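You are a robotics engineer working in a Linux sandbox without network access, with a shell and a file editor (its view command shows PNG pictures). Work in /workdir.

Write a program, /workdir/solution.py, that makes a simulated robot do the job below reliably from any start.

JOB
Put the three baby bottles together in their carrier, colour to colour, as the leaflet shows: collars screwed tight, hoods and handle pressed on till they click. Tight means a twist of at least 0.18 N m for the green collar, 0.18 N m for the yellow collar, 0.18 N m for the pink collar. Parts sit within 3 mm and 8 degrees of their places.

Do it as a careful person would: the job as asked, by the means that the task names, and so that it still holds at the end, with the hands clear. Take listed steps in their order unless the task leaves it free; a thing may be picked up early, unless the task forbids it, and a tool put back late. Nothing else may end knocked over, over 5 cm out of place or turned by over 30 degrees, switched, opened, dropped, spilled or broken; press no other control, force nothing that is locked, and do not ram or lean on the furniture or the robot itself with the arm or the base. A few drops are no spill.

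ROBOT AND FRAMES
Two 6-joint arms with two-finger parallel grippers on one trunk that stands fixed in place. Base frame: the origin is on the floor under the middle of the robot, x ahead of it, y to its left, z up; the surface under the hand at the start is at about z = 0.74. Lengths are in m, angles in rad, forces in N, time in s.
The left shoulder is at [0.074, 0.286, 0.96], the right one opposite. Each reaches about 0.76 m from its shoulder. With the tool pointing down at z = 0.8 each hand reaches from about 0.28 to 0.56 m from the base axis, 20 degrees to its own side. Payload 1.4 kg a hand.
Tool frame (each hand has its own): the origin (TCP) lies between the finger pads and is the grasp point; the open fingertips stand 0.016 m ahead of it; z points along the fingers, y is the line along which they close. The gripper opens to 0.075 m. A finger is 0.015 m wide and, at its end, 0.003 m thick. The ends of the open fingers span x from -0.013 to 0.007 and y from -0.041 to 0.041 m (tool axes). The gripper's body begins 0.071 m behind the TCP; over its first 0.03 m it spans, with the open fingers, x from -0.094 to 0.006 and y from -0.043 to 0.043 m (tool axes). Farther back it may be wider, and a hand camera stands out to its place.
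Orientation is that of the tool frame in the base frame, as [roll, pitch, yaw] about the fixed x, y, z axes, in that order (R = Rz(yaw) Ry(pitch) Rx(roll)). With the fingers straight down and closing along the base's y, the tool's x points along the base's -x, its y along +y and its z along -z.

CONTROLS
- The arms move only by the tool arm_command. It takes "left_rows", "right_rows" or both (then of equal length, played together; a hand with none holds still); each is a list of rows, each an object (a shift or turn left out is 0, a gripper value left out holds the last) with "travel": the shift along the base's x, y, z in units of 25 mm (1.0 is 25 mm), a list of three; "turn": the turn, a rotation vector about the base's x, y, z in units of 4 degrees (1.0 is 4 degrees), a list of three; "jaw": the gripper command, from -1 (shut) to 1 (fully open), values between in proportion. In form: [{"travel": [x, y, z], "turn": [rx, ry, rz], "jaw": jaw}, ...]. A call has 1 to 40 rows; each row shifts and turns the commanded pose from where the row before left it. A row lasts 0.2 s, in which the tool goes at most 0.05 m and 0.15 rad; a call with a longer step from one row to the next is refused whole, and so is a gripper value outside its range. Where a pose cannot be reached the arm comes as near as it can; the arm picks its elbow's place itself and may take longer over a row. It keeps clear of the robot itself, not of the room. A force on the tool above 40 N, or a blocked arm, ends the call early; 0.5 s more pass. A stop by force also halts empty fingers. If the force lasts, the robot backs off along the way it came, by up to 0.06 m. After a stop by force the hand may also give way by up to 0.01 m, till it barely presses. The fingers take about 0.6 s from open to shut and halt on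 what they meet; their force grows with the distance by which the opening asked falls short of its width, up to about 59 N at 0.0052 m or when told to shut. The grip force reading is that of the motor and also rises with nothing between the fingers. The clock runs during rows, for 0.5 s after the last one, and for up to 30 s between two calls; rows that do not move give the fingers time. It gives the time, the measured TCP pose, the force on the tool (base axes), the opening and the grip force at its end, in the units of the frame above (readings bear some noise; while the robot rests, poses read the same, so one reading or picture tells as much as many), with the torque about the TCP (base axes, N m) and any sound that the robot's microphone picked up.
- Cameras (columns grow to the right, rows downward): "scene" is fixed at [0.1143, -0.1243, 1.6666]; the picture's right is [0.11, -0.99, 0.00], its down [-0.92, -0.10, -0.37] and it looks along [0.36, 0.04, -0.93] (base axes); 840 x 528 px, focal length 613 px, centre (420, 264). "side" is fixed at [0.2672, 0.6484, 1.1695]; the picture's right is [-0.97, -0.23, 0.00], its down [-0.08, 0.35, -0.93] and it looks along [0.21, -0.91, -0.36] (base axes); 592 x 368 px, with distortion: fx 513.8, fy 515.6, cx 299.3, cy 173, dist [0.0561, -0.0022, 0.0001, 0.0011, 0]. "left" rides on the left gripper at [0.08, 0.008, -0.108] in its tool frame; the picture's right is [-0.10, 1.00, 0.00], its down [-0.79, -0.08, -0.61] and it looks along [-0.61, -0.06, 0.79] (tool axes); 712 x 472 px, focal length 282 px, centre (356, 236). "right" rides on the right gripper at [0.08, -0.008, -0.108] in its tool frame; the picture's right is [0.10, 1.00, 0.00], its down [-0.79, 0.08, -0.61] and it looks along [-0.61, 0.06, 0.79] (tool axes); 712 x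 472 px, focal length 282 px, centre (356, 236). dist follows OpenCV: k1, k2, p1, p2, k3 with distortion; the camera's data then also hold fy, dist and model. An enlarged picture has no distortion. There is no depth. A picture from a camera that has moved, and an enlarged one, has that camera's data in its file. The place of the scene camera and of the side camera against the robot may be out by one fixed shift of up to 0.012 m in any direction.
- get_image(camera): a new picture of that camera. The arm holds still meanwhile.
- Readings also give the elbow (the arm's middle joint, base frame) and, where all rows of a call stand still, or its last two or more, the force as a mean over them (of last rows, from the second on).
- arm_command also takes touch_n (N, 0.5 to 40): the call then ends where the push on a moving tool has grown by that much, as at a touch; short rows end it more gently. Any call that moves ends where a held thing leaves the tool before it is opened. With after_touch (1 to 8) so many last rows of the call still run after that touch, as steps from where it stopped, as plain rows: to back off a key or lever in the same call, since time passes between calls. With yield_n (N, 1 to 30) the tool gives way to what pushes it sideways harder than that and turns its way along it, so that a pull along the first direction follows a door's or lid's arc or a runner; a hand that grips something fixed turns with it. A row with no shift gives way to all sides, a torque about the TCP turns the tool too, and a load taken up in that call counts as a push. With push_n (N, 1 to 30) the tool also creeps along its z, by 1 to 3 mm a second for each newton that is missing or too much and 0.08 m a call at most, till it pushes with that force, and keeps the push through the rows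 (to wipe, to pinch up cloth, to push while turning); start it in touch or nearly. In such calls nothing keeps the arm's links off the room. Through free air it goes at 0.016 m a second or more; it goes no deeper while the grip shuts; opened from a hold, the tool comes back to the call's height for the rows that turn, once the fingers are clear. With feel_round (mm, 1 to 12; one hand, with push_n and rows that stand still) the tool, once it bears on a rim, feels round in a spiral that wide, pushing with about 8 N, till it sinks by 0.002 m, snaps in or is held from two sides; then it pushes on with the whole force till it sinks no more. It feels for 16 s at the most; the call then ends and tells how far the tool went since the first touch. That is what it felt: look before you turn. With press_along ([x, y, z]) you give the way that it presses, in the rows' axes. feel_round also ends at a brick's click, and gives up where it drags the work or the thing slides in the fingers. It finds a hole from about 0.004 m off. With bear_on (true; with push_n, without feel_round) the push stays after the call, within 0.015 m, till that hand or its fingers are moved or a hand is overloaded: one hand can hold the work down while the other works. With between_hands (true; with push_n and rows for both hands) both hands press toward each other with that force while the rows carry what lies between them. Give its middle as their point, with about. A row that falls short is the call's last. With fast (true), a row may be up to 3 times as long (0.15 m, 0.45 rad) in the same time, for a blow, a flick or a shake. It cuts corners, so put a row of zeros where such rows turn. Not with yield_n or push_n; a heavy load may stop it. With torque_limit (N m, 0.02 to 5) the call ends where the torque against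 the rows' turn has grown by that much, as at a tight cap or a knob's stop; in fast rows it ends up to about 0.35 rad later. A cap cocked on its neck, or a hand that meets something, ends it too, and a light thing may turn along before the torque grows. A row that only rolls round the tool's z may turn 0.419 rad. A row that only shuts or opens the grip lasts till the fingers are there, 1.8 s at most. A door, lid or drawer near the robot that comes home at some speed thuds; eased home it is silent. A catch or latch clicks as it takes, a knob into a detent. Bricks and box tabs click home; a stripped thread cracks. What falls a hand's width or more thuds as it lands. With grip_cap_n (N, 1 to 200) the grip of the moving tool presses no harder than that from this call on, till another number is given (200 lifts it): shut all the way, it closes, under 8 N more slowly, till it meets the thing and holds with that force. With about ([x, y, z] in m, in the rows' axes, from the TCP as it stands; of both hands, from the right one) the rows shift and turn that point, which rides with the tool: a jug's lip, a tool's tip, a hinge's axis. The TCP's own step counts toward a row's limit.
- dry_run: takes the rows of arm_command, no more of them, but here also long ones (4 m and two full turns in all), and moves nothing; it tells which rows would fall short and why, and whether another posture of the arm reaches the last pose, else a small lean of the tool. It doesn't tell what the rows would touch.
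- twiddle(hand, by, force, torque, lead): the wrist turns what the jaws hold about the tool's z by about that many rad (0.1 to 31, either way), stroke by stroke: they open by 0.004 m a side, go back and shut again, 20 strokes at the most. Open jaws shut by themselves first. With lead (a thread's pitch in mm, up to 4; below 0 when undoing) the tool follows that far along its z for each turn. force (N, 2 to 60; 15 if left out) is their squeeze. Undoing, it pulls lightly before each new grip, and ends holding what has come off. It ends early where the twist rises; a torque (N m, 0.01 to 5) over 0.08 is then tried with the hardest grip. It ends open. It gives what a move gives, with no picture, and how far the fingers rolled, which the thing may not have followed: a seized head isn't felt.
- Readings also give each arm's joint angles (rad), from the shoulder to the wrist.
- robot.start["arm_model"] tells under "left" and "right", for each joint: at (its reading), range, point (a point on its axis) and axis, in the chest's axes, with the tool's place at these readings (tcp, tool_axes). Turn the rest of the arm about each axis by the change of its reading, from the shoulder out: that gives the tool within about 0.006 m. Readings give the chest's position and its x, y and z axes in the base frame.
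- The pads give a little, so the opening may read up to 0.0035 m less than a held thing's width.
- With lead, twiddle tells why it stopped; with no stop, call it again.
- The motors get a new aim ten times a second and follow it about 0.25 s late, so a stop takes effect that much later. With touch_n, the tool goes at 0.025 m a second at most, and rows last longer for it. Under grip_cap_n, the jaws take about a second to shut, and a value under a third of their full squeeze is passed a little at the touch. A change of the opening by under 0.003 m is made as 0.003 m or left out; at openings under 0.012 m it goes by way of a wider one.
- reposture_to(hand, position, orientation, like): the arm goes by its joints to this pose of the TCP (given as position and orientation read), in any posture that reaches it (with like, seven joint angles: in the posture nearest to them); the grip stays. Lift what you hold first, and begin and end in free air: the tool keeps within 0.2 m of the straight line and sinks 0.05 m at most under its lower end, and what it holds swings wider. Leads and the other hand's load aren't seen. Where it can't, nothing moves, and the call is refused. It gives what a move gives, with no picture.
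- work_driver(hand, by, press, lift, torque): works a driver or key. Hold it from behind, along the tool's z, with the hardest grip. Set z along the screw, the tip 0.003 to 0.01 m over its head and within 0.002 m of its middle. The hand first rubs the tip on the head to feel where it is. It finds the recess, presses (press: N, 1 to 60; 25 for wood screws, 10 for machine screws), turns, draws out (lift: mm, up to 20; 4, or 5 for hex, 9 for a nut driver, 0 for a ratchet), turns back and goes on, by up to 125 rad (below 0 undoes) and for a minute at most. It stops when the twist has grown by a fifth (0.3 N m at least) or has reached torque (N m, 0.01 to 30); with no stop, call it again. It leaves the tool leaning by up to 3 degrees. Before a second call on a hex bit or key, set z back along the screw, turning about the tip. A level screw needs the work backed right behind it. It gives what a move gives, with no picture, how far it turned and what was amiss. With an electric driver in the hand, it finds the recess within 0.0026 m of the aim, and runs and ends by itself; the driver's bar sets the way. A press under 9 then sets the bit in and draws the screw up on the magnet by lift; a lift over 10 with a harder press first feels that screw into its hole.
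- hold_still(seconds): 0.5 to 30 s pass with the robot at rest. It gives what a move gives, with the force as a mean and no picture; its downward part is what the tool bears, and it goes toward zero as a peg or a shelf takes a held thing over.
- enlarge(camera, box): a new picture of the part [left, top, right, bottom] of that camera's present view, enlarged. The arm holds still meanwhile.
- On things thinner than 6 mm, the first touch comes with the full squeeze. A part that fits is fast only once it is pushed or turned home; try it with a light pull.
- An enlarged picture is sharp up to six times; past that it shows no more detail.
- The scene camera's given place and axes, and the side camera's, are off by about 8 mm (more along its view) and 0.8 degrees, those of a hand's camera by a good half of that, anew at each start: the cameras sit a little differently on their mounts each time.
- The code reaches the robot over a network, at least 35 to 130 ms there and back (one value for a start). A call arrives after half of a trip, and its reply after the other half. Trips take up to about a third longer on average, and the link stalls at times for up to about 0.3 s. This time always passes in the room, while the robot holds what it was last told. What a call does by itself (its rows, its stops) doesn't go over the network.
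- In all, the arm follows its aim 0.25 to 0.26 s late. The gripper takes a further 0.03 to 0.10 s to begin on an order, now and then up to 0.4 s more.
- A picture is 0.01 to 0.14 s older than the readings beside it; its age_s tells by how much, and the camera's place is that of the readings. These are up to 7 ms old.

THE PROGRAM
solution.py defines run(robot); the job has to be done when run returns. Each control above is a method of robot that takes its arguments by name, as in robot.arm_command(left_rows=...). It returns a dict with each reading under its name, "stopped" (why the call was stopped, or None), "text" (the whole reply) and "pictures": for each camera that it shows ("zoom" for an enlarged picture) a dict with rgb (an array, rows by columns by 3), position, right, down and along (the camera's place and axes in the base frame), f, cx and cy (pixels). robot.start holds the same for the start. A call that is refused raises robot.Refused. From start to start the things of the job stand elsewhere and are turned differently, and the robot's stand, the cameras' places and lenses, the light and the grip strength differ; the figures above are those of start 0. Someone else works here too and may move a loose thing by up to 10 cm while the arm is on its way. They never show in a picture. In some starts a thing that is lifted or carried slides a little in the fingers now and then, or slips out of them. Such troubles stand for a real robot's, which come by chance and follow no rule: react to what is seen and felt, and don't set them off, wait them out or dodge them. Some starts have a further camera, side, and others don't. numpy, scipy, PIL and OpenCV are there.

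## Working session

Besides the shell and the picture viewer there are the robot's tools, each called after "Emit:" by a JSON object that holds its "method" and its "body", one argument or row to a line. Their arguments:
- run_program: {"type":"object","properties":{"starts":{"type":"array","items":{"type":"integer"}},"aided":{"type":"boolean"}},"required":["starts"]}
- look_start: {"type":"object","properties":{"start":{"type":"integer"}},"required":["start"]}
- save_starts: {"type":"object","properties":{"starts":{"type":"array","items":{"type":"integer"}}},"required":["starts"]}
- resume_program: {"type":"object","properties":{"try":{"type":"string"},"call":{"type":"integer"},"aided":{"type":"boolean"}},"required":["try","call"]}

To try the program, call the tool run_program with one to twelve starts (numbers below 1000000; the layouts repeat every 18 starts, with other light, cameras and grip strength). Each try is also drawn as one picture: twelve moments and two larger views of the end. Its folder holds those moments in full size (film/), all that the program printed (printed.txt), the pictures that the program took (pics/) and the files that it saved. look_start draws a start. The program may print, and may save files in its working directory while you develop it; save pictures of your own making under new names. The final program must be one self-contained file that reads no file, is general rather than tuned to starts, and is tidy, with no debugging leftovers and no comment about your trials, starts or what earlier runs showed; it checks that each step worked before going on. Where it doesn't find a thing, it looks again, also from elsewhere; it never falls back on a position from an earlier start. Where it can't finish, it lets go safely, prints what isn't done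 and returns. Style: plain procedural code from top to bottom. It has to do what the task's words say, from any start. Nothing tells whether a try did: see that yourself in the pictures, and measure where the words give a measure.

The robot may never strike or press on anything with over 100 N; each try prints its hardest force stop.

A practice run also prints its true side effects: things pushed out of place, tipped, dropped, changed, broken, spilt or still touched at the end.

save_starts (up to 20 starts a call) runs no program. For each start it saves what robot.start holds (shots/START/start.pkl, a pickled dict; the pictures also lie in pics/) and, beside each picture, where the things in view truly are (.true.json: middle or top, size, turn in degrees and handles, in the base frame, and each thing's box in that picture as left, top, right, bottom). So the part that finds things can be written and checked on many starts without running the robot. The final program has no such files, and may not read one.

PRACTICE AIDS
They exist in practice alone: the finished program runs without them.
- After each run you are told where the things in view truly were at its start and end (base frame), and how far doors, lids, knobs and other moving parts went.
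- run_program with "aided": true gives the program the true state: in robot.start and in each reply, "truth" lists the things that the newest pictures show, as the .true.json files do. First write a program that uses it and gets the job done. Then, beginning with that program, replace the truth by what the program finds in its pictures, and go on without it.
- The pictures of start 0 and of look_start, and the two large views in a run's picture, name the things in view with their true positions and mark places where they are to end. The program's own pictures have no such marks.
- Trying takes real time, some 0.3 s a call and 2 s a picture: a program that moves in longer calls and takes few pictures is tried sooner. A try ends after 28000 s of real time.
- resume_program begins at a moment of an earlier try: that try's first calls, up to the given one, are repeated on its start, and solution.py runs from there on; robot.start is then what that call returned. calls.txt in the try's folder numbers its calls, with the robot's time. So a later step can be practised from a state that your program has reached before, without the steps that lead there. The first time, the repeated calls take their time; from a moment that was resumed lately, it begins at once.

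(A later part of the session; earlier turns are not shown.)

```bash
cd /workdir; cat -n src/d_motion.py src/e_room.py
```

```text
     1	from c_estimate import *
     2	# ---------------------------------------------------------------- moving a hand
     3	
     4	STIFFNESS = np.array([80.0, 80, 80, 10, 10, 10])       # N m for each radian that a joint trails its command
     5	STICTION = np.array([3, 13, 8, 8, 7, 6]) * 1e-3        # how far it trails before it moves
     6	
     7	
     8	def trail(hand):
     9	    """By how much each joint trails its command."""
    10	    return posture(hand, job['aim'][hand])['angles'] - posture(hand, read_pose(hand))['angles']
    11	
    12	
    13	def set_trail(hand, angles):
    14	    """The arm doesn't tell its command; from now on it is taken to lie this far from the joints' readings."""
    15	    job['aim'][hand] = tool_at(hand, posture(hand, read_pose(hand))['angles'] + angles)
    16	
    17	
    18	def take_reply(reply):
    19	    """Keeps the estimate and the commanded poses in step with what a call has done."""
    20	    before = {hand: posture(hand, read_pose(hand))['angles'] for hand in HANDS}
    21	    job['reply'] = listen(reply)
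    22	    for hand in HANDS:
    23	        joints_moved(hand, posture(hand, read_pose(hand))['angles'] - before[hand])
    24	    if reply['stopped'] or 'heard' in reply or 'short' in reply['text']: dev('REPLY', reply['stopped'], reply.get('heard'), [l[:150] for l in reply['text'].splitlines() if 'short' in l])  # DEV
    25	    if reply['stopped']:
    26	        job['aim'] = {hand: read_pose(hand) for hand in HANDS}
    27	        job['bearing'] = {hand: np.zeros(6) for hand in HANDS}
    28	    return reply['stopped']
    29	
    30	
    31	def rows_through(hand, aims):
    32	    """Rows that take the command through these poses, in the whole steps that the arm counts in."""
    33	    rows = []
    34	    for aim in aims:
    35	        for goal in line(job['aim'][hand], aim, 0.0495, 0.148):
    36	            T = job['aim'][hand]
    37	            shift, turn = np.round(goal[:3, 3] - T[:3, 3], 4), np.round(rotvec(goal[:3, :3] @ T[:3, :3].T), 3)
    38	            job['aim'][hand] = pose(T[:3, 3] + shift, rot(turn) @ T[:3, :3])
    39	            rows.append({'travel': (shift / 0.025).tolist(), 'turn': (turn / (4 * DEG)).tolist()})
    40	    return rows
    41	
    42	
    43	def command(hand, aims, jaw=None, **options):
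    44	    """Sends the hand's command through these poses. Gives why it was stopped, or None."""
    45	    rows = rows_through(hand, aims)
    46	    if jaw is not None:
    47	        rows[0]['jaw'] = jaw
    48	    for first in range(0, len(rows), 40):
    49	        if take_reply(job['robot'].arm_command(**{hand + '_rows': rows[first:first + 40]}, **options)):
    50	            break
    51	    return job['reply']['stopped']
    52	
    53	
    54	def move(hand, goals, step=0.03, push=None, **options):
    55	    """Goes through true tool poses in straight lines, leading each joint by as much as it will trail.
    56	    With push, a twist's counterpart (force, torque about the origin), the hand bears on what it meets."""
    57	    path = [read_pose(hand)]
    58	    for goal in goals:
    59	        path += list(line(path[-1], reading_for(hand, goal), step, min(0.135, 4 * step)))
    60	    arms = [posture(hand, T) for T in path]
    61	    lead = np.clip(trail(hand) - job['bearing'][hand], -STICTION, STICTION)
    62	    aims = []
    63	    for before, arm in zip(arms, arms[1:]):
    64	        turn = arm['angles'] - before['angles']
    65	        lead = np.clip(lead + np.sign(turn) * np.maximum(abs(turn) - 0.0008, 0) * STICTION / 0.004, -STICTION, STICTION)
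    66	        bearing = np.zeros(6) if push is None else joint_twists(arm) @ push / STIFFNESS
    67	        aims.append(within_limits(hand, arm['angles'] + lead + bearing))
    68	    job['bearing'][hand] = bearing
    69	    stopped = command(hand, aims, **options)
    70	    if push is None:
    71	        set_trail(hand, np.clip(trail(hand), -STICTION, STICTION))
    72	    return stopped
    73	
    74	
    75	def pressing(point, force, torque=0.0):
    76	    """A push straight down through a point, with a torque about the upright."""
    77	    return np.r_[-force * UP, np.cross(point, -force * UP) + torque * UP]
    78	
    79	
    80	def press(hand, point, force):
    81	    """Bears straight down through a point that the hand touches, for a moment, and lets up again."""
    82	    aim, arm = job['aim'][hand], posture(hand, read_pose(hand))
    83	    give = 1 / STIFFNESS + job['x'][job['arm slot'][hand]][6:12]
    84	    bearing = np.outer([0.25, 0.5, 0.75, 1, 1, 0.75, 0.5, 0.25, 0], give * (joint_twists(arm) @ pressing(point, force)))
    85	    if command(hand, within_limits(hand, arm['angles'] + bearing + np.clip(trail(hand) + bearing, -STICTION, STICTION))):
    86	        command(hand, [aim])
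    87	    dev('  press', force, (read_pose(hand) - tool_at(hand, arm['angles']))[:3, 3] * 1e3, job['clicks'], arm['angles'])  # DEV
    88	
    89	
    90	def distance_to(hand, goal):
    91	    return np.linalg.norm((goal - tool_pose(hand))[:3, 3] * [1, 1, 0.7])
    92	
    93	
    94	def turn_to(hand, goal):
    95	    return np.linalg.norm(rotvec(goal[:3, :3] @ tool_pose(hand)[:3, :3].T))
    96	
    97	
    98	def settle(hand, goal, tolerance, tries=3):
    99	    """Corrects the tool's place in free air till it is within tolerance of the goal."""
   100	    for _ in range(tries):
   101	        if distance_to(hand, goal) > tolerance or turn_to(hand, goal) > 0.02:
   102	            move(hand, [goal], 0.01)
   103	
   104	
   105	def jaw_for(width):
   106	    return float(np.clip(width / 0.0375 - 1, -1, 1))
   107	
   108	
   109	def set_jaws(hand, width, **options):
   110	    return command(hand, [job['aim'][hand]], jaw_for(width), **options)
   111	
   112	
   113	def start_job(robot):
   114	    job.update(robot=robot, reply=robot.start, clicks=0)
   115	    job['aim'] = {hand: read_pose(hand) for hand in HANDS}
   116	    job['bearing'] = {hand: np.zeros(6) for hand in HANDS}
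   117	    start_estimate()
   118	
   119	
   120	def creep(hand, goal):
   121	    """Comes down onto the goal with the four big joints all sliding, which is how they stop most evenly."""
   122	    arm = posture(hand, read_pose(hand))
   123	    way = np.sign(posture(hand, raised(read_pose(hand), 0.01))['angles'] - arm['angles'])
   124	    back = np.r_[1, way[1:4], 0, 0] * [0.006, 0.018, 0.02, 0.02, 0, 0]
   125	    want = posture(hand, reading_for(hand, goal))['angles']  # DEV
   126	    move(hand, [turned_by(arm, back, goal), turned_by(arm, back / 3, goal), turned_by(arm, back / 6, goal), goal], 0.003)
   127	    dev('  creep', hand, np.round(want, 2).tolist(), 'miss', np.round((posture(hand, read_pose(hand))['angles'] - want) * 1e3, 1).tolist(), 'trail', np.round(trail(hand) * 1e3, 1).tolist(), quiet=True)  # DEV
   128	    set_trail(hand, trail(hand) - 0.4 * abs(np.sign(back)) * (trail(hand) + np.sign(back) * STICTION))
   129	
   130	
   131	def come_onto(hand, goal):
   132	    """Goes the last bit down to the goal."""
   133	    settle(hand, goal, 0.001, 1)
   134	    for _ in range(4):
   135	        if distance_to(hand, goal) > 0.0018 or turn_to(hand, goal) > 0.045:
   136	            creep(hand, goal)
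   137	
   138	
   139	def home_in(hand, goal, point):
   140	    """Brings a point of the tool to where it lies at the goal, with nudges of the joints that move most finely."""
   141	    creeps = 0
   142	    for _ in range(9):
   143	        T = tool_pose(hand)
   144	        miss = apply(goal, point) - apply(T, point)
   145	        aside = np.linalg.norm(miss[:2])
   146	        dev('  home', miss * 1e3, quiet=True)  # DEV
   147	        far = abs(miss[2]) > 0.0016 or aside > 0.0028 or turn_to(hand, goal) > 0.045
   148	        if far and creeps < 4:
   149	            creep(hand, raised(goal, 0.0008))
   150	            creeps += 1
   151	        elif not far and aside > 0.0004:
   152	            arm = posture(hand, read_pose(hand))
   153	            slopes = np.cross(arm['axes'], apply(T, point) - arm['points'])[:, :2]
   154	            joints = [0 if abs(miss[:2] @ unit(slopes[0])) > 0.0009 else 5, 3]
   155	            turn = np.zeros(6)
   156	            turn[joints] = np.clip(0.8 * np.linalg.lstsq(slopes[joints].T, miss[:2])[0], -0.015, 0.015)
   157	            command(hand, [within_limits(hand, posture(hand, job['aim'][hand])['angles'] + turn)])
   158	        else:
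   159	            return
   160	from d_motion import *
   161	# ---------------------------------------------------------------- room for the hands
   162	
   163	AMPLE = 0.05                                     # no gap needs to be wider
   164	PLATE_HALF = np.array([0.115, 0.0525, PLATE])
   165	WORK_HALF_WIDTH = 0.6
   166	
   167	
   168	def block(xs, ys, zs):
   169	    return np.array(list(itertools.product(xs, ys, zs))) * MM
   170	
   171	
   172	def skin(corners, spacing):
   173	    """Points spread over the skin of a convex body."""
   174	    points = []
   175	    for a, b, c in corners[ConvexHull(corners).simplices]:
   176	        count = int(2 * max(np.linalg.norm([a - b, b - c, c - a], axis=1)) / spacing) + 1
   177	        points += [a + (b - a) * i / count + (c - a) * j / count for i in range(count + 1) for j in range(count + 1 - i)]
   178	    points = np.r_[corners, points]
   179	    return points[np.union1d(np.unique(np.floor(points / spacing), axis=0, return_index=True)[1], np.arange(len(corners)))]
   180	
   181	
   182	FINGER = np.concatenate([skin(slab_corners(i), spacing * MM) for i, spacing in enumerate((6, 9, 14, 18))])
   183	BODY = np.concatenate([skin(block((-94, 7), (-46, 46), (-66, -101)), 20 * MM),      # palm
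   184	                       skin(block((-76, -12), (-32, 32), (-101, -140)), 30 * MM),   # motor
   185	                       skin(block((-96, 8), (-48, 48), (-140, -215)), 34 * MM),     # wrist
   186	                       skin(block((-12, 72), (-12, 12), (-116, -132)), 20 * MM),    # camera's stalk
   187	                       skin(block((70, 106), (-23, 23), (-101, -137)), 16 * MM)])   # camera
   188	
   189	
   190	def hand_points(width):
   191	    finger = FINGER + [0, width / 2, 0]
   192	    return np.r_[BODY, finger, finger * [1, -1, 1]]
   193	
   194	
   195	def part_points(part):
   196	    """Points over a part's skin, in its own frame."""
   197	    circle = np.array([level(angle) for angle in np.arange(0, 360, 30) * DEG] + [np.zeros(3)])
   198	    points = []
   199	    for name, _, foot in part['pieces']:
   200	        shape = SHAPES[name]
   201	        for i in np.linspace(0, len(shape['radii']) - 1, int(shape['height'] / 0.008) + 2).astype(int):
   202	            points.append(foot + shape['radii'][i] * circle + shape['heights'][i] * UP)
   203	    if part['kind'] == 'carrier':
   204	        points.append(block((-1, 1), (-1, 1), (0, 1)) / MM * PLATE_HALF)
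   205	    return np.concatenate(points)
   206	
   207	
   208	def body_of(hand, width=None):
   209	    """Points over a hand and what it holds, in the tool's frame."""
   210	    loads = [apply(inverse(tool_pose(hand)) @ part_pose(part), part_points(part)) for part in job['parts'] if part['holder'] == hand]
   211	    return np.concatenate([hand_points(opening(hand) if width is None else width)] + loads)
   212	
   213	
   214	def forearm_points(hand, poses):
   215	    joints = posture(hand, poses)['points']
   216	    spine = np.r_[np.linspace(joints[:, 2], joints[:, 3], 7), joints[None, :, 4]].transpose(1, 0, 2)
   217	    return (spine[:, :, None] + 0.05 * np.r_[np.eye(3), -np.eye(3)]).reshape(len(poses), -1, 3)
   218	
   219	
   220	def room_for(hand, leave_out=(), alone=False, later=False):
   221	    """What stands in a hand's way: alone, as if the other arm had gone; later, as if the carrier were full."""
   222	    standing = [part for part in job['parts'] if part['holder'] is None and part not in leave_out]
   223	    pieces = [piece for piece in solids(all_frames()) if piece[0] in standing]
   224	    if later:
   225	        pieces += [(part, SHAPES[kind], colour, foot + ON_BOTTLE.get(kind, 0) * UP, UP)
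   226	                   for part, shape, colour, foot, _ in pieces if shape is SHAPES['ring'] for kind in ('bottle', 'hood')]
   227	    T = tool_pose(OTHER[hand])
   228	    arm = np.r_[apply(T, body_of(OTHER[hand])), forearm_points(OTHER[hand], T[None])[0]]
   229	    return {'hand': hand, 'pieces': pieces, 'arm': None if alone else cKDTree(arm),
   230	            'plates': [inverse(part_pose(part)) for part in standing if part['kind'] == 'carrier']}
   231	
   232	
   233	def gap_to_parts(room, points):
   234	    """How far each point is from the parts."""
   235	    flat = points.reshape(-1, 3)
   236	    gap = np.full(len(flat), AMPLE)
   237	    low = np.flatnonzero(flat[:, 2] < TABLE + 0.24)
   238	    x, y, z = flat[low].T.copy()
   239	    for _, shape, _, foot, axis in room['pieces']:
   240	        middle = foot + axis * shape['height'] / 2
   241	        size = abs(axis) * shape['height'] / 2 + shape['radius'] * np.sqrt(1.001 - axis ** 2) + AMPLE
   242	        near = low[(abs(x - middle[0]) < size[0]) & (abs(y - middle[1]) < size[1]) & (z < middle[2] + size[2])]
   243	        height = (flat[near] - foot) @ axis
   244	        aside = np.linalg.norm(flat[near] - foot - np.outer(height, axis), axis=1) - np.interp(height, shape['heights'], shape['bulk'])
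   245	        gap[near] = np.minimum(gap[near], np.maximum(aside, abs(height - shape['height'] / 2) - shape['height'] / 2))
   246	    for plate in room['plates']:
   247	        near = low[z < TABLE + AMPLE]
   248	        gap[near] = np.minimum(gap[near], (abs(apply(plate, flat[near])) - PLATE_HALF).max(1))
   249	    return gap.reshape(points.shape[:-1])
   250	
   251	
   252	def survey_poses(room, poses, body):
   253	    """For each tool pose: its gap to the parts and the other arm, and how much of it is low down beyond the kit's patch."""
   254	    points = spread(poses, body)
   255	    gap = gap_to_parts(room, points).min(1)
   256	    trunk_front = 0.1 + 0.062 * ramp(points[..., 2], 1.04, 0.96)
   257	    gap = np.min([gap, (points[..., 0] - trunk_front).min(1), WORK_HALF_WIDTH - abs(points[..., 1]).max(1),
   258	                  points[:, :len(BODY), 2].min(1) - TABLE], axis=0)
   259	    if room['arm']:
   260	        own = np.concatenate([points[:, ::3], forearm_points(room['hand'], poses)], 1)
   261	        gap = np.minimum(gap, room['arm'].query(own, distance_upper_bound=AMPLE + 0.025)[0].min(1) - 0.025)
   262	    outside = (points[:, ::2, :2] @ job['patch'][:, :2].T + job['patch'][:, 2]).max(-1)
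   263	    return gap, (ramp(outside, 0.005, 0.04) * ramp(points[:, ::2, 2] - TABLE, 0.26, 0.03) ** 2).mean(1)
   264	
   265	
   266	def mark_patch():
   267	    """Notes the patch of table that the kit covers; beyond it other things stand."""
   268	    points = np.concatenate([apply(part_pose(part), part_points(part))[::7, :2] for part in job['parts']]).astype(np.float32)
   269	    job['patch'] = ConvexHull(cv2.approxPolyDP(cv2.convexHull(points * 1000), 5, True)[:, 0] * MM).equations
```

```bash
cd /workdir; cat -n src/f_find.py
```

```text
     1	from e_room import *
     2	# ---------------------------------------------------------------- finding parts in a picture
     3	
     4	TABLE_AREA = np.array([(0.17, -0.48), (0.8, 0.48)])
     5	
     6	
     7	def rest_poses(part, slope):
     8	    """The poses in which a part's axis leans by this slope and its lowest point is at height 0."""
     9	    R, count = rot([0, slope, 0]), 1 + int((16 + SHAPES[part['kind']]['height'] / 0.005) * np.sin(slope))
    10	    return [pose(-(part_points(part) @ R[2]).min() * UP, rot(UP * 2 * np.pi * i / count) @ R) for i in range(count)]
    11	
    12	
    13	def tinted_spots(view, tint, radius, height, area):
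    14	    """The points at a height over an area that have some of the tint round them in the picture."""
    15	    if ('near', tint) not in view:
    16	        view['near', tint] = cv2.resize(colour_map(view, tint), None, fx=0.25, fy=0.25, interpolation=cv2.INTER_AREA)
    17	    spots = np.stack(np.meshgrid(*(np.arange(low, high, 2.5 * MM) for low, high in area.T), [height]), -1)[:, :, 0]
    18	    pixels, depth = project(view, spots)
    19	    around = pixels[:, :, None] + (0.8 * radius * view['f'] / np.maximum(depth, 0.02))[..., None, None] * np.r_[[[0, 0]], np.eye(2), -np.eye(2)]
    20	    return spots[in_picture(view, pixels, depth) & (sample(view['near', tint], around / 4).mean(-1) > 0.12)]
    21	
    22	
    23	def outline_scores(view, tint, edge, shifts):
    24	    """How well an outline bounds the tint when it is shifted by each of these."""
    25	    scale = view['f'] / project(view, edge['points'][0])[1]
    26	    normals = edge_normals(view, edge)[1] * max(1.5, 2 * MM * scale)
    27	    spots = project(view, edge['points'] + shifts[:, None])[0]
    28	    inside, outside = (sample(colour_map(view, tint), spots + sign * normals) for sign in (-1, 1))
    29	    contrast = np.linalg.norm(sample(view['rgb'], spots - normals) - sample(view['rgb'], spots + normals), axis=2)
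    30	    border = np.where(edge['bore'], 1, 1 - (0.2 if tint == 'white' else 0.7) * outside)
    31	    return (inside * border * ramp(contrast, 0.02, 0.1)).mean(1)
    32	
    33	
    34	def scan(view, kind, tint, rests, area):
    35	    """Slides the outline of a shape, resting in ways that are equally high, over an area. Gives the best places as (score, pose)."""
    36	    shape, found = SHAPES[kind], []
    37	    spots = tinted_spots(view, tint, shape['radius'], TABLE + apply(rests[0], UP * shape['height'] / 2)[2], area)
    38	    cells = np.floor(spots / 0.07) @ [1, 100, 0]
    39	    for cell, rest in itertools.product(np.unique(cells), rests):
    40	        half = rest[:3, 2] * shape['height'] / 2
    41	        feet = spots[cells == cell] - half
    42	        if shape['height'] > 0.1:
    43	            feet = feet[sample(view['near', tint], project(view, feet[:, None] + np.outer((0.3, 0.6, 1.4), half))[0] / 4).mean(1) > 0.25]
    44	        if len(feet):
    45	            centre = feet.mean(0)
    46	            edge = outline(shape, centre, rest[:3, 2], view['T'][:3, 3], (shape['radius'] + shape['height'] / 3) / 8)
    47	            feet = feet[np.argsort(-outline_scores(view, tint, only(edge, slice(0, None, 4)), feet - centre))[:30]]
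    48	            scores = outline_scores(view, tint, edge, feet - centre)
    49	            found.append((scores.max(), pose(feet[scores.argmax()], rest[:3, :3])))
    50	    return sorted((each for each in found if each[0] > 0.3), key=lambda each: -each[0])
    51	
    52	
    53	def middle_of(part, T=None):
    54	    return apply(part_pose(part) if T is None else T, UP * SHAPES[part['pieces'][0][0]]['height'] / 2)
    55	
    56	
    57	def overlaps(part, T):
    58	    """Whether a part at T would stand where another one is."""
    59	    middle = middle_of(part, T)
    60	    for other, shape, _, foot, axis in solids(all_frames()) if part['kind'] != 'carrier' else []:
    61	        along = np.clip((middle - foot) @ axis, 0, shape['height'])
    62	        if other is not part and np.linalg.norm(middle - foot - along * axis) < 0.6 * shape['radius'] + 0.6 * SHAPES[part['pieces'][0][0]]['radius']:
    63	            return True
    64	    return False
    65	
    66	
    67	def tint_share(view, part):
    68	    """How much of the part's expected area has its tint."""
    69	    T, shares = part_pose(part), []
    70	    frames = all_frames()
    71	    for tint, edge in visible_edges(view, part, frames, solids(frames)):
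    72	        pixels, normals = edge_normals(view, moved(edge, T))
    73	        shares += list(sample(colour_map(view, tint), (pixels - 2 * normals)[:, None])[:, 0])
    74	    return np.mean(shares) if shares else 0.0
    75	
    76	
    77	def shows(part):
    78	    """Whether the last picture bore the part out."""
    79	    return part['fit'] > 0.5 and part['seen'] >= 12
    80	
    81	
    82	def try_place(view, part, T, fallen, reaches=None, keep=True):
    83	    """How well a part at about T fits the picture; 0 if it doesn't. If it has fallen, height and lean may be off too."""
    84	    x, P, local = job['x'].copy(), job['P'].copy(), part['local']
    85	    put_at(part, T, np.zeros(6))
    86	    upright = adjoint(inverse(T) @ pose(middle_of(part, T)))
    87	    doubt = [0.015, 0.015, 0.006, 0.15, 0.15, 0.15] if fallen else [0.04, 0.04, 0.0003, 0.003, 0.003, 0.2]
    88	    job['P'][part['slot'], part['slot']] = upright @ np.diag(np.square(doubt)) @ upright.T
    89	    job['parts'].append(part)
    90	    observe(view, [part], reaches)
    91	    fit = part['fit'] * (part['fit'] > (0.62 if part['colour'] == 'white' else 0.73) and part['seen'] >= 20 and tint_share(view, part) > 0.45)
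    92	    if not (fit and keep):
    93	        job['parts'].pop()
    94	        job.update(x=x, P=P)
    95	        part.update(local=local, fit=0.0)
    96	    return fit
    97	
    98	
    99	def carrier_places(view):
   100	    """Poses of the carrier that two of its rings suggest."""
   101	    rings = {tint: scan(view, 'ring', tint, [pose(UP * PLATE)], TABLE_AREA)[:3] for tint in COLOURS}
   102	    found = []
   103	    for first, second in (('green', 'pink'), ('green', 'yellow'), ('yellow', 'pink')):
   104	        for (score_a, A), (score_b, B) in itertools.product(rings[first], rings[second]):
   105	            span = B[:3, 3] - A[:3, 3]
   106	            if abs(np.linalg.norm(span) / np.linalg.norm(RING_AT[second] - RING_AT[first]) - 1) < 0.1:
   107	                R = rot(UP * np.arctan2(span[1], span[0]))
   108	                found.append(((score_a + score_b) / 2, pose((A + B)[:3, 3] / 2 - R @ (RING_AT[first] + RING_AT[second]) / 2, R)))
   109	    return sorted(found, key=lambda place: -place[0])
   110	
   111	
   112	def missing():
   113	    return [part for part in job['kit'] if part not in job['parts']]
   114	
   115	
   116	def carried_over(T, middle, before, after):
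   117	    """Where a resting part lies that the camera saw at T, now that the camera's own place is known better."""
   118	    eye, ray = after[:3, 3], after[:3, :3] @ before[:3, :3].T @ (middle - before[:3, 3])
   119	    return pose(eye + ray * (middle[2] - eye[2]) / ray[2] - middle) @ T
   120	
   121	
   122	def places_for(view, part, fallen, area):
   123	    """Where the picture suggests that a part rests, best first, as (score, pose)."""
   124	    if part['kind'] == 'carrier':
   125	        return carrier_places(view)
   126	    places = []
   127	    for slope in np.arange(0, 181 if fallen else 1, 15) * DEG:
   128	        places += scan(view, *part['pieces'][0][:2], rest_poses(part, slope), area)
   129	    mistaken = [spot for name, spot in job['mistaken'] if name == part['name']]
   130	    places = sorted(places, key=lambda place: -place[0])[:200]
   131	    return [(score, T) for score, T in places if all(np.linalg.norm(middle_of(part, T) - spot) > 0.025 for spot in mistaken)]
   132	
   133	
   134	def find(view, wanted, least=0.5, fallen=False, area=TABLE_AREA):
   135	    """Seeks parts whose places aren't known; with fallen, in any way that they can lie or lean."""
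   136	    view['T'] = before = camera_frame(view['camera'])[0]
   137	    offers, reaches = [], (12, 8, 5, 3) if fallen else (5, 3)
   138	    for part in {part['name']: part for part in wanted}.values():
   139	        places = (place for place in places_for(view, part, fallen, area) if place[0] > least and not overlaps(part, place[1]))
   140	        for score, T in itertools.islice(places, 16):
   141	            offers.append((try_place(view, part, T, fallen, reaches, keep=False) if fallen else score, part['name'], T))
   142	    for score, name, T in sorted(offers, key=lambda offer: -offer[0]):
   143	        part = next((part for part in wanted if part['name'] == name and part not in job['parts']), None)
   144	        if part and score:
   145	            T = carried_over(T, middle_of(part, T), before, camera_frame(view['camera'])[0])
   146	            if not overlaps(part, T):
   147	                try_place(view, part, T, fallen, reaches)
   148	                dev('tried', name, score, T[:3, 3], T[2, 2], part in job['parts'], quiet=True)  # DEV
   149	
   150	
   151	def review(view):
   152	    """Follows loose parts that aren't where the picture should show them. True if any has moved."""
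   153	    any_moved = False
   154	    for part in [part for part in job['parts'] if part['loose'] and not part['holder'] and part['seen'] >= 20 and part['fit'] < 0.45]:
   155	        before = part_pose(part)
   156	        job['parts'].remove(part)
   157	        find(view, [part], 0.6, area=before[:2, 3] + np.array([[-0.13], [0.13]]))
   158	        if part not in job['parts']:
   159	            job['parts'].append(part)
   160	        elif np.linalg.norm((part_pose(part) - before)[:3, 3]) > 0.004:
   161	            dev('MOVED', part['name'], before[:3, 3], part_pose(part)[:3, 3], view=view)  # DEV
   162	            any_moved = True
   163	            for rider in riders(part):
   164	                put_at(rider, part_pose(part) @ inverse(before) @ part_pose(rider), [0.003, 0.003, 0.0003, 0.003, 0.003, 0])
   165	    return any_moved
   166	
   167	
   168	def look(camera, middle=None, reach=None):
   169	    view = take_picture(camera) if middle is None else close_up(camera, middle, reach)
   170	    observe(view, job['parts'])
   171	    dev(view=view, quiet=True, keep=any(part['holder'] for part in job['parts']))  # DEV
   172	    return view
   173	
   174	
   175	def pivot_of(part):
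   176	    """The point of its axis about which a part may tip: between the fingers, or else its foot."""
   177	    return apply(inverse(part_pose(part)), tool_pose(part['holder'])[:3, 3]) * UP if part['holder'] else np.zeros(3)
   178	
   179	
   180	def ways_off(part):
   181	    """What may have moved if a part doesn't fit a picture, and by how much, from little to much."""
   182	    if part['kind'] != 'carrier' and (part['holder'] or part['loose']):
   183	        return [(part, [0.004, 0.004, 0.004, 0.18, 0.18, 0])]
   184	    slides = [(the('carrier'), [slide, slide, 0, 0, 0, 7 * slide]) for slide in (0.001, 0.007, 0.02)]
   185	    return slides if part['kind'] == 'carrier' else [(part, [0.0015, 0.0015, 0, 0.01, 0.01, 0])] + slides[1:]
   186	
   187	
   188	def look_at(parts, cameras, middle=None, reach=None):
   189	    """Looks with each camera in turn. True if each of the parts was made out."""
   190	    shown = []
   191	    for camera in cameras:
   192	        view = look(camera, middle, reach)
   193	        for part in parts:
   194	            for mover, sigmas in ways_off(part):
   195	                if part['seen'] >= 30 and part['fit'] < 0.68:
   196	                    refit(view, part, mover, sigmas, pivot_of(part))
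   197	                    dev('  refit', part['name'], part['fit'], view=view, quiet=True)  # DEV
   198	        shown += [part for part in parts if shows(part)]
   199	    return all(part in shown for part in parts)
   200	
   201	
   202	def list_kit():
   203	    kinds = [('carrier', 'white'), ('handle', 'white')] + [('vent', 'blue'), ('teat', 'amber')] * 3
   204	    kinds += itertools.product(('bottle', 'collar', 'hood'), COLOURS)
   205	    job['kit'] = [add_part(kind, colour, np.eye(4), np.zeros(6)) for kind, colour in kinds]
   206	    job.update(patch=np.array([[0.0, 0.0, 1.0]]), mistaken=[], tight=set())
   207	
   208	
   209	def the(kind, colour=None):
   210	    return next(part for part in job['kit'] if part['kind'] == kind and colour in (None, part['colour']))
```

```bash
cd /workdir; cat -n src/g_plan.py
```

```text
     1	from f_find import *
     2	# ---------------------------------------------------------------- choosing routes
     3	
     4	def swing(hand, A, B):
     5	    """Poses from A to B with every joint turning evenly."""
     6	    a, b = posture(hand, np.array([A, B]))['angles']
     7	    return tool_at(hand, np.linspace(a, b, int((abs(b - a) * [1, 1, 1, 0.6, 0.6, 0.4]).max() / 0.04) + 2))
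     8	
     9	
    10	def way_cost(room, poses, body, least):
    11	    """The length of a way, with a surcharge where it is tight."""
    12	    gap, exposed = survey_poses(room, poses, body)
    13	    if gap.min() < least:
    14	        return np.inf
    15	    steps = np.linalg.norm(np.diff(spread(poses, np.array([[0, 0, 0], [0, 0, -0.2], [0.1, 0, -0.1]])), axis=0), axis=2).max(1)
    16	    return steps @ (1 + 25 * ramp(gap, 0.045, 0) ** 2 + 30 * exposed)[1:]
    17	
    18	
    19	def ways_up(room, T, body):
    20	    """Straight ways from a pose into more open space, as (cost, poses)."""
    21	    hand = room['hand']
    22	    least = min(survey_poses(room, T[None], body)[0][0] - 0.003, 0.01)
    23	    slack = min(reach_slack(hand, T[None])[0], 0.002)
    24	    ways = [(0.0, T[None])]
    25	    for rise, back in itertools.product((0, 0.03, 0.06, 0.1, 0.14, 0.18, 0.24), (0, 0.02, 0.07, 0.14)):
    26	        top = pose(rise * UP - back * level(heading(hand, T[:3, 3]))) @ T
    27	        poses = between(T, top, np.linspace(0, 1, int(np.hypot(rise, back) / 0.016) + 2))
    28	        if rise + back and reach_slack(hand, poses).min() > slack - 0.001:
    29	            ways.append((way_cost(room, poses, body, least), poses))
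    30	    return [way for way in ways if np.isfinite(way[0])]
    31	
    32	
    33	def paced(room, poses, body):
    34	    """Thins out the poses of a way, one for each row, so that the hand goes faster the more room it has."""
    35	    pace = np.clip(0.9 * survey_poses(room, poses, body)[0][1:], 0.012, 0.043)
    36	    rows = np.cumsum(np.maximum(np.linalg.norm(np.diff(poses[:, :3, 3], axis=0), axis=1) / pace,
    37	                                np.linalg.norm(rotvec(poses[1:, :3, :3] @ poses[:-1, :3, :3].transpose(0, 2, 1)), axis=1) / pace / 3))
    38	    if not len(rows):
    39	        return poses
    40	    marks = np.interp(np.linspace(0, rows[-1], int(rows[-1]) + 2)[1:], np.r_[0, rows], np.arange(len(poses)))
    41	    return np.array([between(poses[int(mark)], poses[int(np.ceil(mark))], [mark % 1])[0] for mark in marks])
    42	
    43	
    44	def route(hand, goal, body):
    45	    """Poses that take a hand to the goal clear of everything, or None."""
    46	    room, start = room_for(hand), tool_pose(hand)
    47	    least = min(survey_poses(room, np.array([start, goal]), body)[0].min() - 0.003, 0.01)
    48	    if survey_poses(room, goal[None], body)[0][0] < 0.001 or reach_slack(hand, goal[None])[0] < -0.003:
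    49	        return None
    50	    perch = hand_at(hand, (heading(hand, start[:3, 3]) + heading(hand, goal[:3, 3])) / 2, 0.42, 1.15, 55 * DEG)
    51	    choices = []
    52	    for (up_cost, up), (down_cost, down) in itertools.product(ways_up(room, start, body), ways_up(room, goal, body)):
    53	        for stops in ([up[-1], down[-1]], [up[-1], perch, down[-1]]):
    54	            length = np.linalg.norm(np.diff(np.array(stops)[:, :3, 3], axis=0), axis=1).sum()
    55	            choices.append((up_cost + down_cost, length, up, stops, down))
    56	    best_cost, best = np.inf, None
    57	    for number, (cost, length, up, stops, down) in enumerate(sorted(choices, key=lambda choice: choice[0] + choice[1])):
    58	        if cost + length > best_cost - 0.1 or (number > 60 and best is not None):
    59	            break
    60	        across = np.concatenate([swing(hand, A, B) for A, B in zip(stops, stops[1:])])
    61	        if survey_poses(room, across[::5], body)[0].min() > least:
    62	            cost += way_cost(room, across, body, least)
    63	            if cost < best_cost:
    64	                best_cost, best = cost, (up, across, down[::-1])
    65	    job['route'] = (number, best_cost)  # DEV
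    66	    return best and np.concatenate([paced(room, leg, body) for leg in best if len(leg) > 1])
    67	
    68	
    69	def hand_at(hand, angle, distance, height, tilt):
    70	    """A tool pose in line with the arm."""
    71	    return pose(arm_base(hand) * [1, 1, 0] + distance * level(angle) + height * UP, leaning(angle, tilt))
    72	
    73	
    74	def rest_pose(hand):
    75	    return hand_at(hand, 42 * DEG * SIDE[hand], 0.25, 1.02, 10 * DEG)
    76	
    77	
    78	# ---------------------------------------------------------------- choosing grips
    79	
    80	TILTS = np.arange(15, 73, 3) * DEG
    81	TURNS = np.arange(-70, 71, 10) * DEG
    82	FINGERTIP = np.array([6.5, 0, 16.5]) * MM   # the lowest corner of a leaning finger
    83	
    84	
    85	def make_grips(rows):
    86	    """From the fingertips' height above the part's foot in mm, the squeeze in N and the opening that is read in mm."""
    87	    return {kind: {'tip': tip * MM, 'force': force, 'width': width * MM, 'open': min(2 * SHAPES[kind]['radius'] + 0.018, 0.075),
    88	                   'along': 0.0, 'tilts': TILTS} for kind, (tip, force, width) in rows.items()}
    89	
    90	
    91	GRIPS = make_grips({'bottle': (62, 20, 46), 'vent': (6, 12, 33), 'teat': (6.5, 5, 20), 'collar': (2.5, 25, 43.7),
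    92	                    'hood': (3, 15, 42), 'handle': (160, 35, 28.5)})
    93	# these reach farther and into tighter places, but only do for moving a part on the table
    94	HIGH_GRIPS = make_grips({'bottle': (78, 20, 46), 'vent': (13.8, 12, 15.5), 'teat': (24, 5, 8), 'collar': (11, 25, 39),
    95	                         'hood': (28, 10, 36), 'handle': (120, 35, 13)})
    96	LYING_GRIP_AT = {'bottle': 58 * MM, 'vent': 9 * MM, 'teat': 8 * MM, 'collar': 6 * MM, 'hood': 12 * MM, 'handle': 125 * MM}
    97	
    98	
    99	def upright(part):
   100	    return part_pose(part)[2, 2] > 0.85
   101	
   102	
   103	def lying(part):
   104	    return abs(part_pose(part)[2, 2]) <= 0.85
   105	
   106	
   107	def heights(part):
   108	    return apply(part_pose(part), part_points(part))[:, 2]
   109	
   110	
   111	def grips_for(part):
   112	    kind = part['kind']
   113	    if upright(part):
   114	        return [GRIPS[kind], HIGH_GRIPS[kind]]
   115	    along = LYING_GRIP_AT[kind]
   116	    middle = apply(part_pose(part), along * UP)[2]
   117	    width = HIGH_GRIPS[kind]['width'] if kind == 'handle' else GRIPS[kind]['width']
   118	    return [dict(GRIPS[kind], along=along, tip=max(heights(part).min() + 0.004 - middle, -0.013), width=width, tilts=np.arange(-36, 55, 6) * DEG)]
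   119	
   120	
   121	def grip_point(part, grip):
   122	    """The point from which a grip's height counts."""
   123	    T = part_pose(part)
   124	    return apply(T, grip['along'] * UP) + (T[:3, 2] - UP) * grip['tip'] * upright(part)
   125	
   126	
   127	def headroom(part, grip):
   128	    """How far the fingers must rise from a grip to be clear above the part."""
   129	    return heights(part).max() - grip_point(part, grip)[2] - grip['tip'] + 0.012
   130	
   131	
   132	def grasp_pose(point, grip, yaw, tilt):
   133	    """The tool pose that takes a part with its grip point here."""
   134	    R = leaning(yaw, tilt)
   135	    depth, rise = max(-2.5, 6 - 11.5 * np.cos(tilt)) * MM, max(0, -11.5 * np.sin(tilt)) * MM
   136	    return pose(point + (grip['tip'] + rise) * UP + depth * level(yaw) - R @ FINGERTIP, R)
   137	
   138	
   139	def turns_for(hand, part):
   140	    """The turns from the arm's heading at which the fingers can close on a part."""
   141	    if not lying(part):
   142	        return TURNS
   143	    T = part_pose(part)
   144	    return (np.arctan2(T[1, 2], T[0, 2]) - heading(hand, T[:3, 3]) + [0, np.pi]) % (2 * np.pi) - np.pi
   145	
   146	
   147	def pose_costs(room, poses, body, lift, margin=0.003):
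   148	    """How awkward each tool pose is; it must be clear of everything and within reach, also when raised by lift."""
   149	    slack, high = (reach_slack(room['hand'], raised(poses, height)) for height in (0, lift))
   150	    slack = np.minimum(slack, reach_slack(room['hand'], raised(poses, min(lift, 0.05))))
   151	    costs, fit = np.full(len(poses), np.inf), slack > margin - 0.001
   152	    if fit.any():
   153	        gap, exposed = survey_poses(room, poses[fit], body)
   154	        tight = 0.012 / np.maximum(gap, MM) + 0.008 / np.maximum(slack[fit], MM)
   155	        costs[fit] = np.where(gap > margin, tight + 20 * exposed + 3 * (high[fit] < 0.004), np.inf)
   156	    return costs
   157	
   158	
   159	def grasp_costs(room, point, grip, lift, turns=TURNS):
   160	    """The cost of gripping at a place for each tilt (rows) and each turn from the arm's heading (columns)."""
   161	    poses = np.array([grasp_pose(point, grip, heading(room['hand'], point) + turn, tilt) for tilt in grip['tilts'] for turn in turns])
   162	    costs = pose_costs(room, poses, hand_points(grip['open']), lift).reshape(-1, len(turns))
   163	    return costs + 2 * (grip['tilts'][:, None] - 30 * DEG) ** 2 + 0.5 * turns ** 2
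   164	
   165	
   166	def taking_costs(part, grip, leave_out=(), later=False):
   167	    """The costs of taking a part with either hand, raised near grips that have already failed where it is."""
   168	    point, costs = grip_point(part, grip), {}
   169	    for hand in HANDS:
   170	        turns = turns_for(hand, part)
   171	        costs[hand] = grasp_costs(room_for(hand, [part, *leave_out], True, later), point, grip, headroom(part, grip) + 0.013, turns)
   172	        for balk in part['balks']:
   173	            if balk['hand'] == hand and np.linalg.norm(balk['place'] - middle_of(part)) < 0.02:
   174	                costs[hand] += 1 + 4 * np.exp(-((grip['tilts'][:, None] - balk['tilt']) / 0.2) ** 2 - ((turns - balk['turn']) / 0.4) ** 2)
   175	    return costs
   176	
   177	
   178	def can_take(part, leave_out=(), later=False):
   179	    return any(np.isfinite(costs).any() for grip in grips_for(part) for costs in taking_costs(part, grip, leave_out, later).values())
   180	
   181	
   182	def seat_point(seat):
   183	    return apply(part_pose(seat['base']), seat['at'])
   184	
   185	
   186	def room_at(seat, hand):
   187	    return room_for(hand, [seat['base']] if seat['base']['kind'] != 'carrier' else [], True)
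   188	
   189	
   190	def placing_costs(seat, grip):
   191	    return {hand: grasp_costs(room_at(seat, hand), seat_point(seat), grip, seat['lift']) for hand in HANDS}
   192	
   193	
   194	def best_carry(taking, placing):
   195	    """The cheapest hand and tilt for both ends of a carry, with the turn for taking."""
   196	    options = [{'cost': taking[hand][i].min() + placing[hand][i].min(), 'hand': hand, 'tilt': tilt, 'turn': TURNS[taking[hand][i].argmin()]}
   197	               for hand in HANDS for i, tilt in enumerate(TILTS)]
   198	    return min(options, key=lambda option: option['cost'])
   199	
   200	
   201	def longest_stroke(collar, bottle):
   202	    """The hand, tilt and two turns between which a collar on its bottle can be twisted farthest."""
   203	    options = []
   204	    for hand, costs in taking_costs(collar, GRIPS['collar'], [bottle]).items():
   205	        for i, first, last in itertools.product(range(len(TILTS)), range(len(TURNS)), range(len(TURNS))):
   206	            if 0 < first - last <= 9:
   207	                options.append({'cost': costs[i, last:first + 1].max() - 3 * (TURNS[first] - TURNS[last]), 'hand': hand,
   208	                                'tilt': TILTS[i], 'turn': TURNS[first], 'span': TURNS[first] - TURNS[last]})
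   209	    return min(options, key=lambda option: option['cost'])
   210	
   211	
   212	def upright_tilt(local):
   213	    """The tool's tilt at which a part that it holds at this local pose stands upright."""
   214	    return np.arctan2(-local[0, 2], -local[2, 2])
   215	
   216	
   217	def hold_pose(local, foot, yaw):
   218	    """The tool pose that stands a part, held at this local pose, upright with its foot here."""
   219	    R = leaning(yaw, upright_tilt(local))
   220	    R = turn_onto(R @ local[:3, 2], UP) @ R
   221	    return pose(foot - R @ local[:3, 3], R)
   222	
   223	
   224	def in_hand(part):
   225	    return inverse(tool_pose(part['holder'])) @ part_pose(part)
   226	
   227	
   228	def holding_costs(part, grip, seat, yaws):
   229	    """How awkward it is to stand a held part on its seat with the hand coming from each of these headings."""
   230	    poses = np.array([hold_pose(in_hand(part), seat_point(seat), yaw) for yaw in yaws])
   231	    return pose_costs(room_at(seat, part['holder']), poses, hand_points(grip['open']), seat['lift'], 0.0005)
   232	
   233	
   234	def best_yaw(part, grip, seat):
   235	    yaws = heading(part['holder'], seat_point(seat)) + TURNS
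   236	    return yaws[(holding_costs(part, grip, seat, yaws) + 0.5 * TURNS ** 2).argmin()]
   237	
   238	
   239	def free_spots(part, avoid):
   240	    """Free places on the table, away from a point, from which both hands can take a part later on, as (cost, place)."""
   241	    rooms, grip = [room_for(hand, [part], True, True) for hand in HANDS], GRIPS[part['kind']]
   242	    grid = np.array(list(itertools.product(np.arange(0.26, 0.6, 0.02), np.arange(-0.3, 0.31, 0.02), [TABLE])))
   243	    gap = gap_to_parts(rooms[0], grid + 0.005 * UP)
   244	    inside = -(grid[:, :2] @ job['patch'][:, :2].T + job['patch'][:, 2]).max(1)
   245	    rank = np.linalg.norm(grid[:, :2] - [0.38, 0], axis=1) - 10 * gap
   246	    free = (gap > SHAPES[part['kind']]['radius'] + 0.012) & (inside > 0.02) & (np.linalg.norm((grid - avoid)[:, :2], axis=1) > 0.1)
   247	    spots = []
   248	    for spot in grid[free][np.argsort(rank[free])]:
   249	        if len(spots) < 16 and all(np.linalg.norm(spot - other) > 0.035 for _, other in spots):
   250	            spots.append((sum(np.minimum(grasp_costs(room, spot, grip, 0.05).min(1), 8).mean() for room in rooms), spot))
   251	    return spots
   252	
   253	
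   254	def best_set_down(hand, part, local, spots):
   255	    """Where and how to set a held part down, as upright as the hand can hold it: (cost, tool pose, place)."""
   256	    points, ideal, shape = apply(local, part_points(part)), upright_tilt(local), SHAPES[part['kind']]
   257	    limits = np.array([(-90, 90), (-42, 66), (-36, 57), (-30, 51), (-24, 45), (-15, 36)]) * DEG
   258	    options = []
   259	    for (cost, spot), turn, lean in itertools.product(spots, np.arange(-100, 101, 20) * DEG, np.unique(np.clip(ideal, *limits.T)) - ideal):
   260	        yaw = heading(hand, spot) + turn
   261	        T = turn_about(spot, lean * np.cross(level(yaw), UP)) @ hold_pose(local, spot, yaw)
   262	        T = raised(T, TABLE - min(apply(T, points)[:, 2].min(), apply(T, FINGER)[:, 2].min() - 0.001))
   263	        options.append((cost + 0.5 * turn ** 2 + 8 * abs(lean) * shape['height'] / shape['radius'], T, spot))
   264	    if not options:
   265	        return np.inf, None, None
   266	    body = np.r_[hand_points(GRIPS[part['kind']]['open']), points[::3]]
   267	    costs = pose_costs(room_for(hand, [part], True), np.array([T for _, T, _ in options]), body, 0.04) + [cost for cost, _, _ in options]
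   268	    return (costs.min(),) + options[costs.argmin()][1:]
   269	
   270	
   271	def best_shift(part, spots):
   272	    """The cheapest way to take a part and stand it on one of the spots."""
   273	    options = [{'cost': np.inf}]
   274	    for grip in grips_for(part):
   275	        for hand, costs in taking_costs(part, grip).items():
   276	            point, turns = grip_point(part, grip), turns_for(hand, part)
   277	            for i, j in np.argwhere(np.isfinite(costs)):
   278	                if lying(part) or j == costs[i].argmin():
   279	                    local = inverse(grasp_pose(point, grip, heading(hand, point) + turns[j], grip['tilts'][i])) @ part_pose(part)
   280	                    options.append({'cost': costs[i, j] + best_set_down(hand, part, local, spots)[0] + 2 * (grip is HIGH_GRIPS[part['kind']]),
   281	                                    'hand': hand, 'grip': grip, 'tilt': grip['tilts'][i], 'turn': turns[j]})
   282	    return min(options, key=lambda option: option['cost'])
   283	
   284	
   285	def best_lookout(hand, parts, middle):
   286	    """A pose from which an idle hand's camera sees the parts well, and from the side of the working hand's."""
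   287	    poses = []
   288	    for turn, tilt, distance in itertools.product(np.arange(-45, 46, 15) * DEG, (3 * DEG, 18 * DEG, 33 * DEG), (0.13, 0.19, 0.27)):
   289	        R = leaning(heading(hand, middle) + turn, tilt)
   290	        poses.append(pose(middle - distance * R @ job['mount'][hand]['T'][:3, 2], R))
   291	    poses = np.array(poses)
   292	    poses = poses[reach_slack(hand, poses) > 0.01]
   293	    frames, mount = all_frames(), job['mount'][hand]
   294	    pieces, ahead = solids(frames), unit((middle - camera_frame(OTHER[hand])[0][:3, 3]) * [1, 1, 0])
   295	    options = []
   296	    for T, gap, exposed in zip(poses, *survey_poses(room_for(hand), poses, hand_points(0.075))):
   297	        if gap > 0.02:
   298	            view = dict(mount, T=T @ mount['T'], rgb=np.zeros(tuple(mount['size'][::-1]) + (0,)))
   299	            ray = middle - view['T'][:3, 3]
   300	            counts = [sum(len(edge['points']) for _, edge in visible_edges(view, part, dict(frames, **{hand: (T, frames[hand][1])}), pieces))
   301	                      for part in parts]
   302	            aside = np.linalg.norm(np.cross(unit(ray), ahead))
   303	            options.append((np.log(np.add(counts, 2)).mean() + aside + 10 * gap - 20 * exposed, T))
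   304	    return [T for _, T in sorted(options, key=lambda option: -option[0])[:3]]
   305	
   306	
   307	# For each kind of part, in mm: how far above its seat it first meets its base, passes over it, and should be able to go;
   308	# the gap at which it is lined up, how much of the joint a close look takes in, and how far it may seem beside and above its place
   309	SEATS = {'bottle': (20, 20, 60, 4, 65, 4, 9), 'handle': (18, 18, 180, 3, 80, 2.5, 4), 'vent': (11, 11, 50, 2.4, 45, 1.5, 2.8),
   310	         'teat': (4, 4, 45, 2.4, 45, 0.9, 2.8), 'collar': (9.1, 42, 70, 2.4, 50, 1.6, 2.8), 'hood': (7.5, 38, 70, 2.4, 55, 2, 2.8)}
   311	
   312	
   313	def make_seat(kind, base, colour=None):
   314	    """Where a part of this kind belongs on its base."""
   315	    at = ON_BOTTLE[kind] * UP if kind in ON_BOTTLE else RING_AT.get(colour, PEG_AT)
   316	    return dict(zip(('meets', 'clears', 'lift', 'gap', 'sight', 'play', 'proud'), np.array(SEATS[kind]) * MM),
   317	                base=base, at=at, clicks=job['clicks'])
   318	
   319	
   320	def clicked(seat):
   321	    return job['clicks'] > seat['clicks']
```

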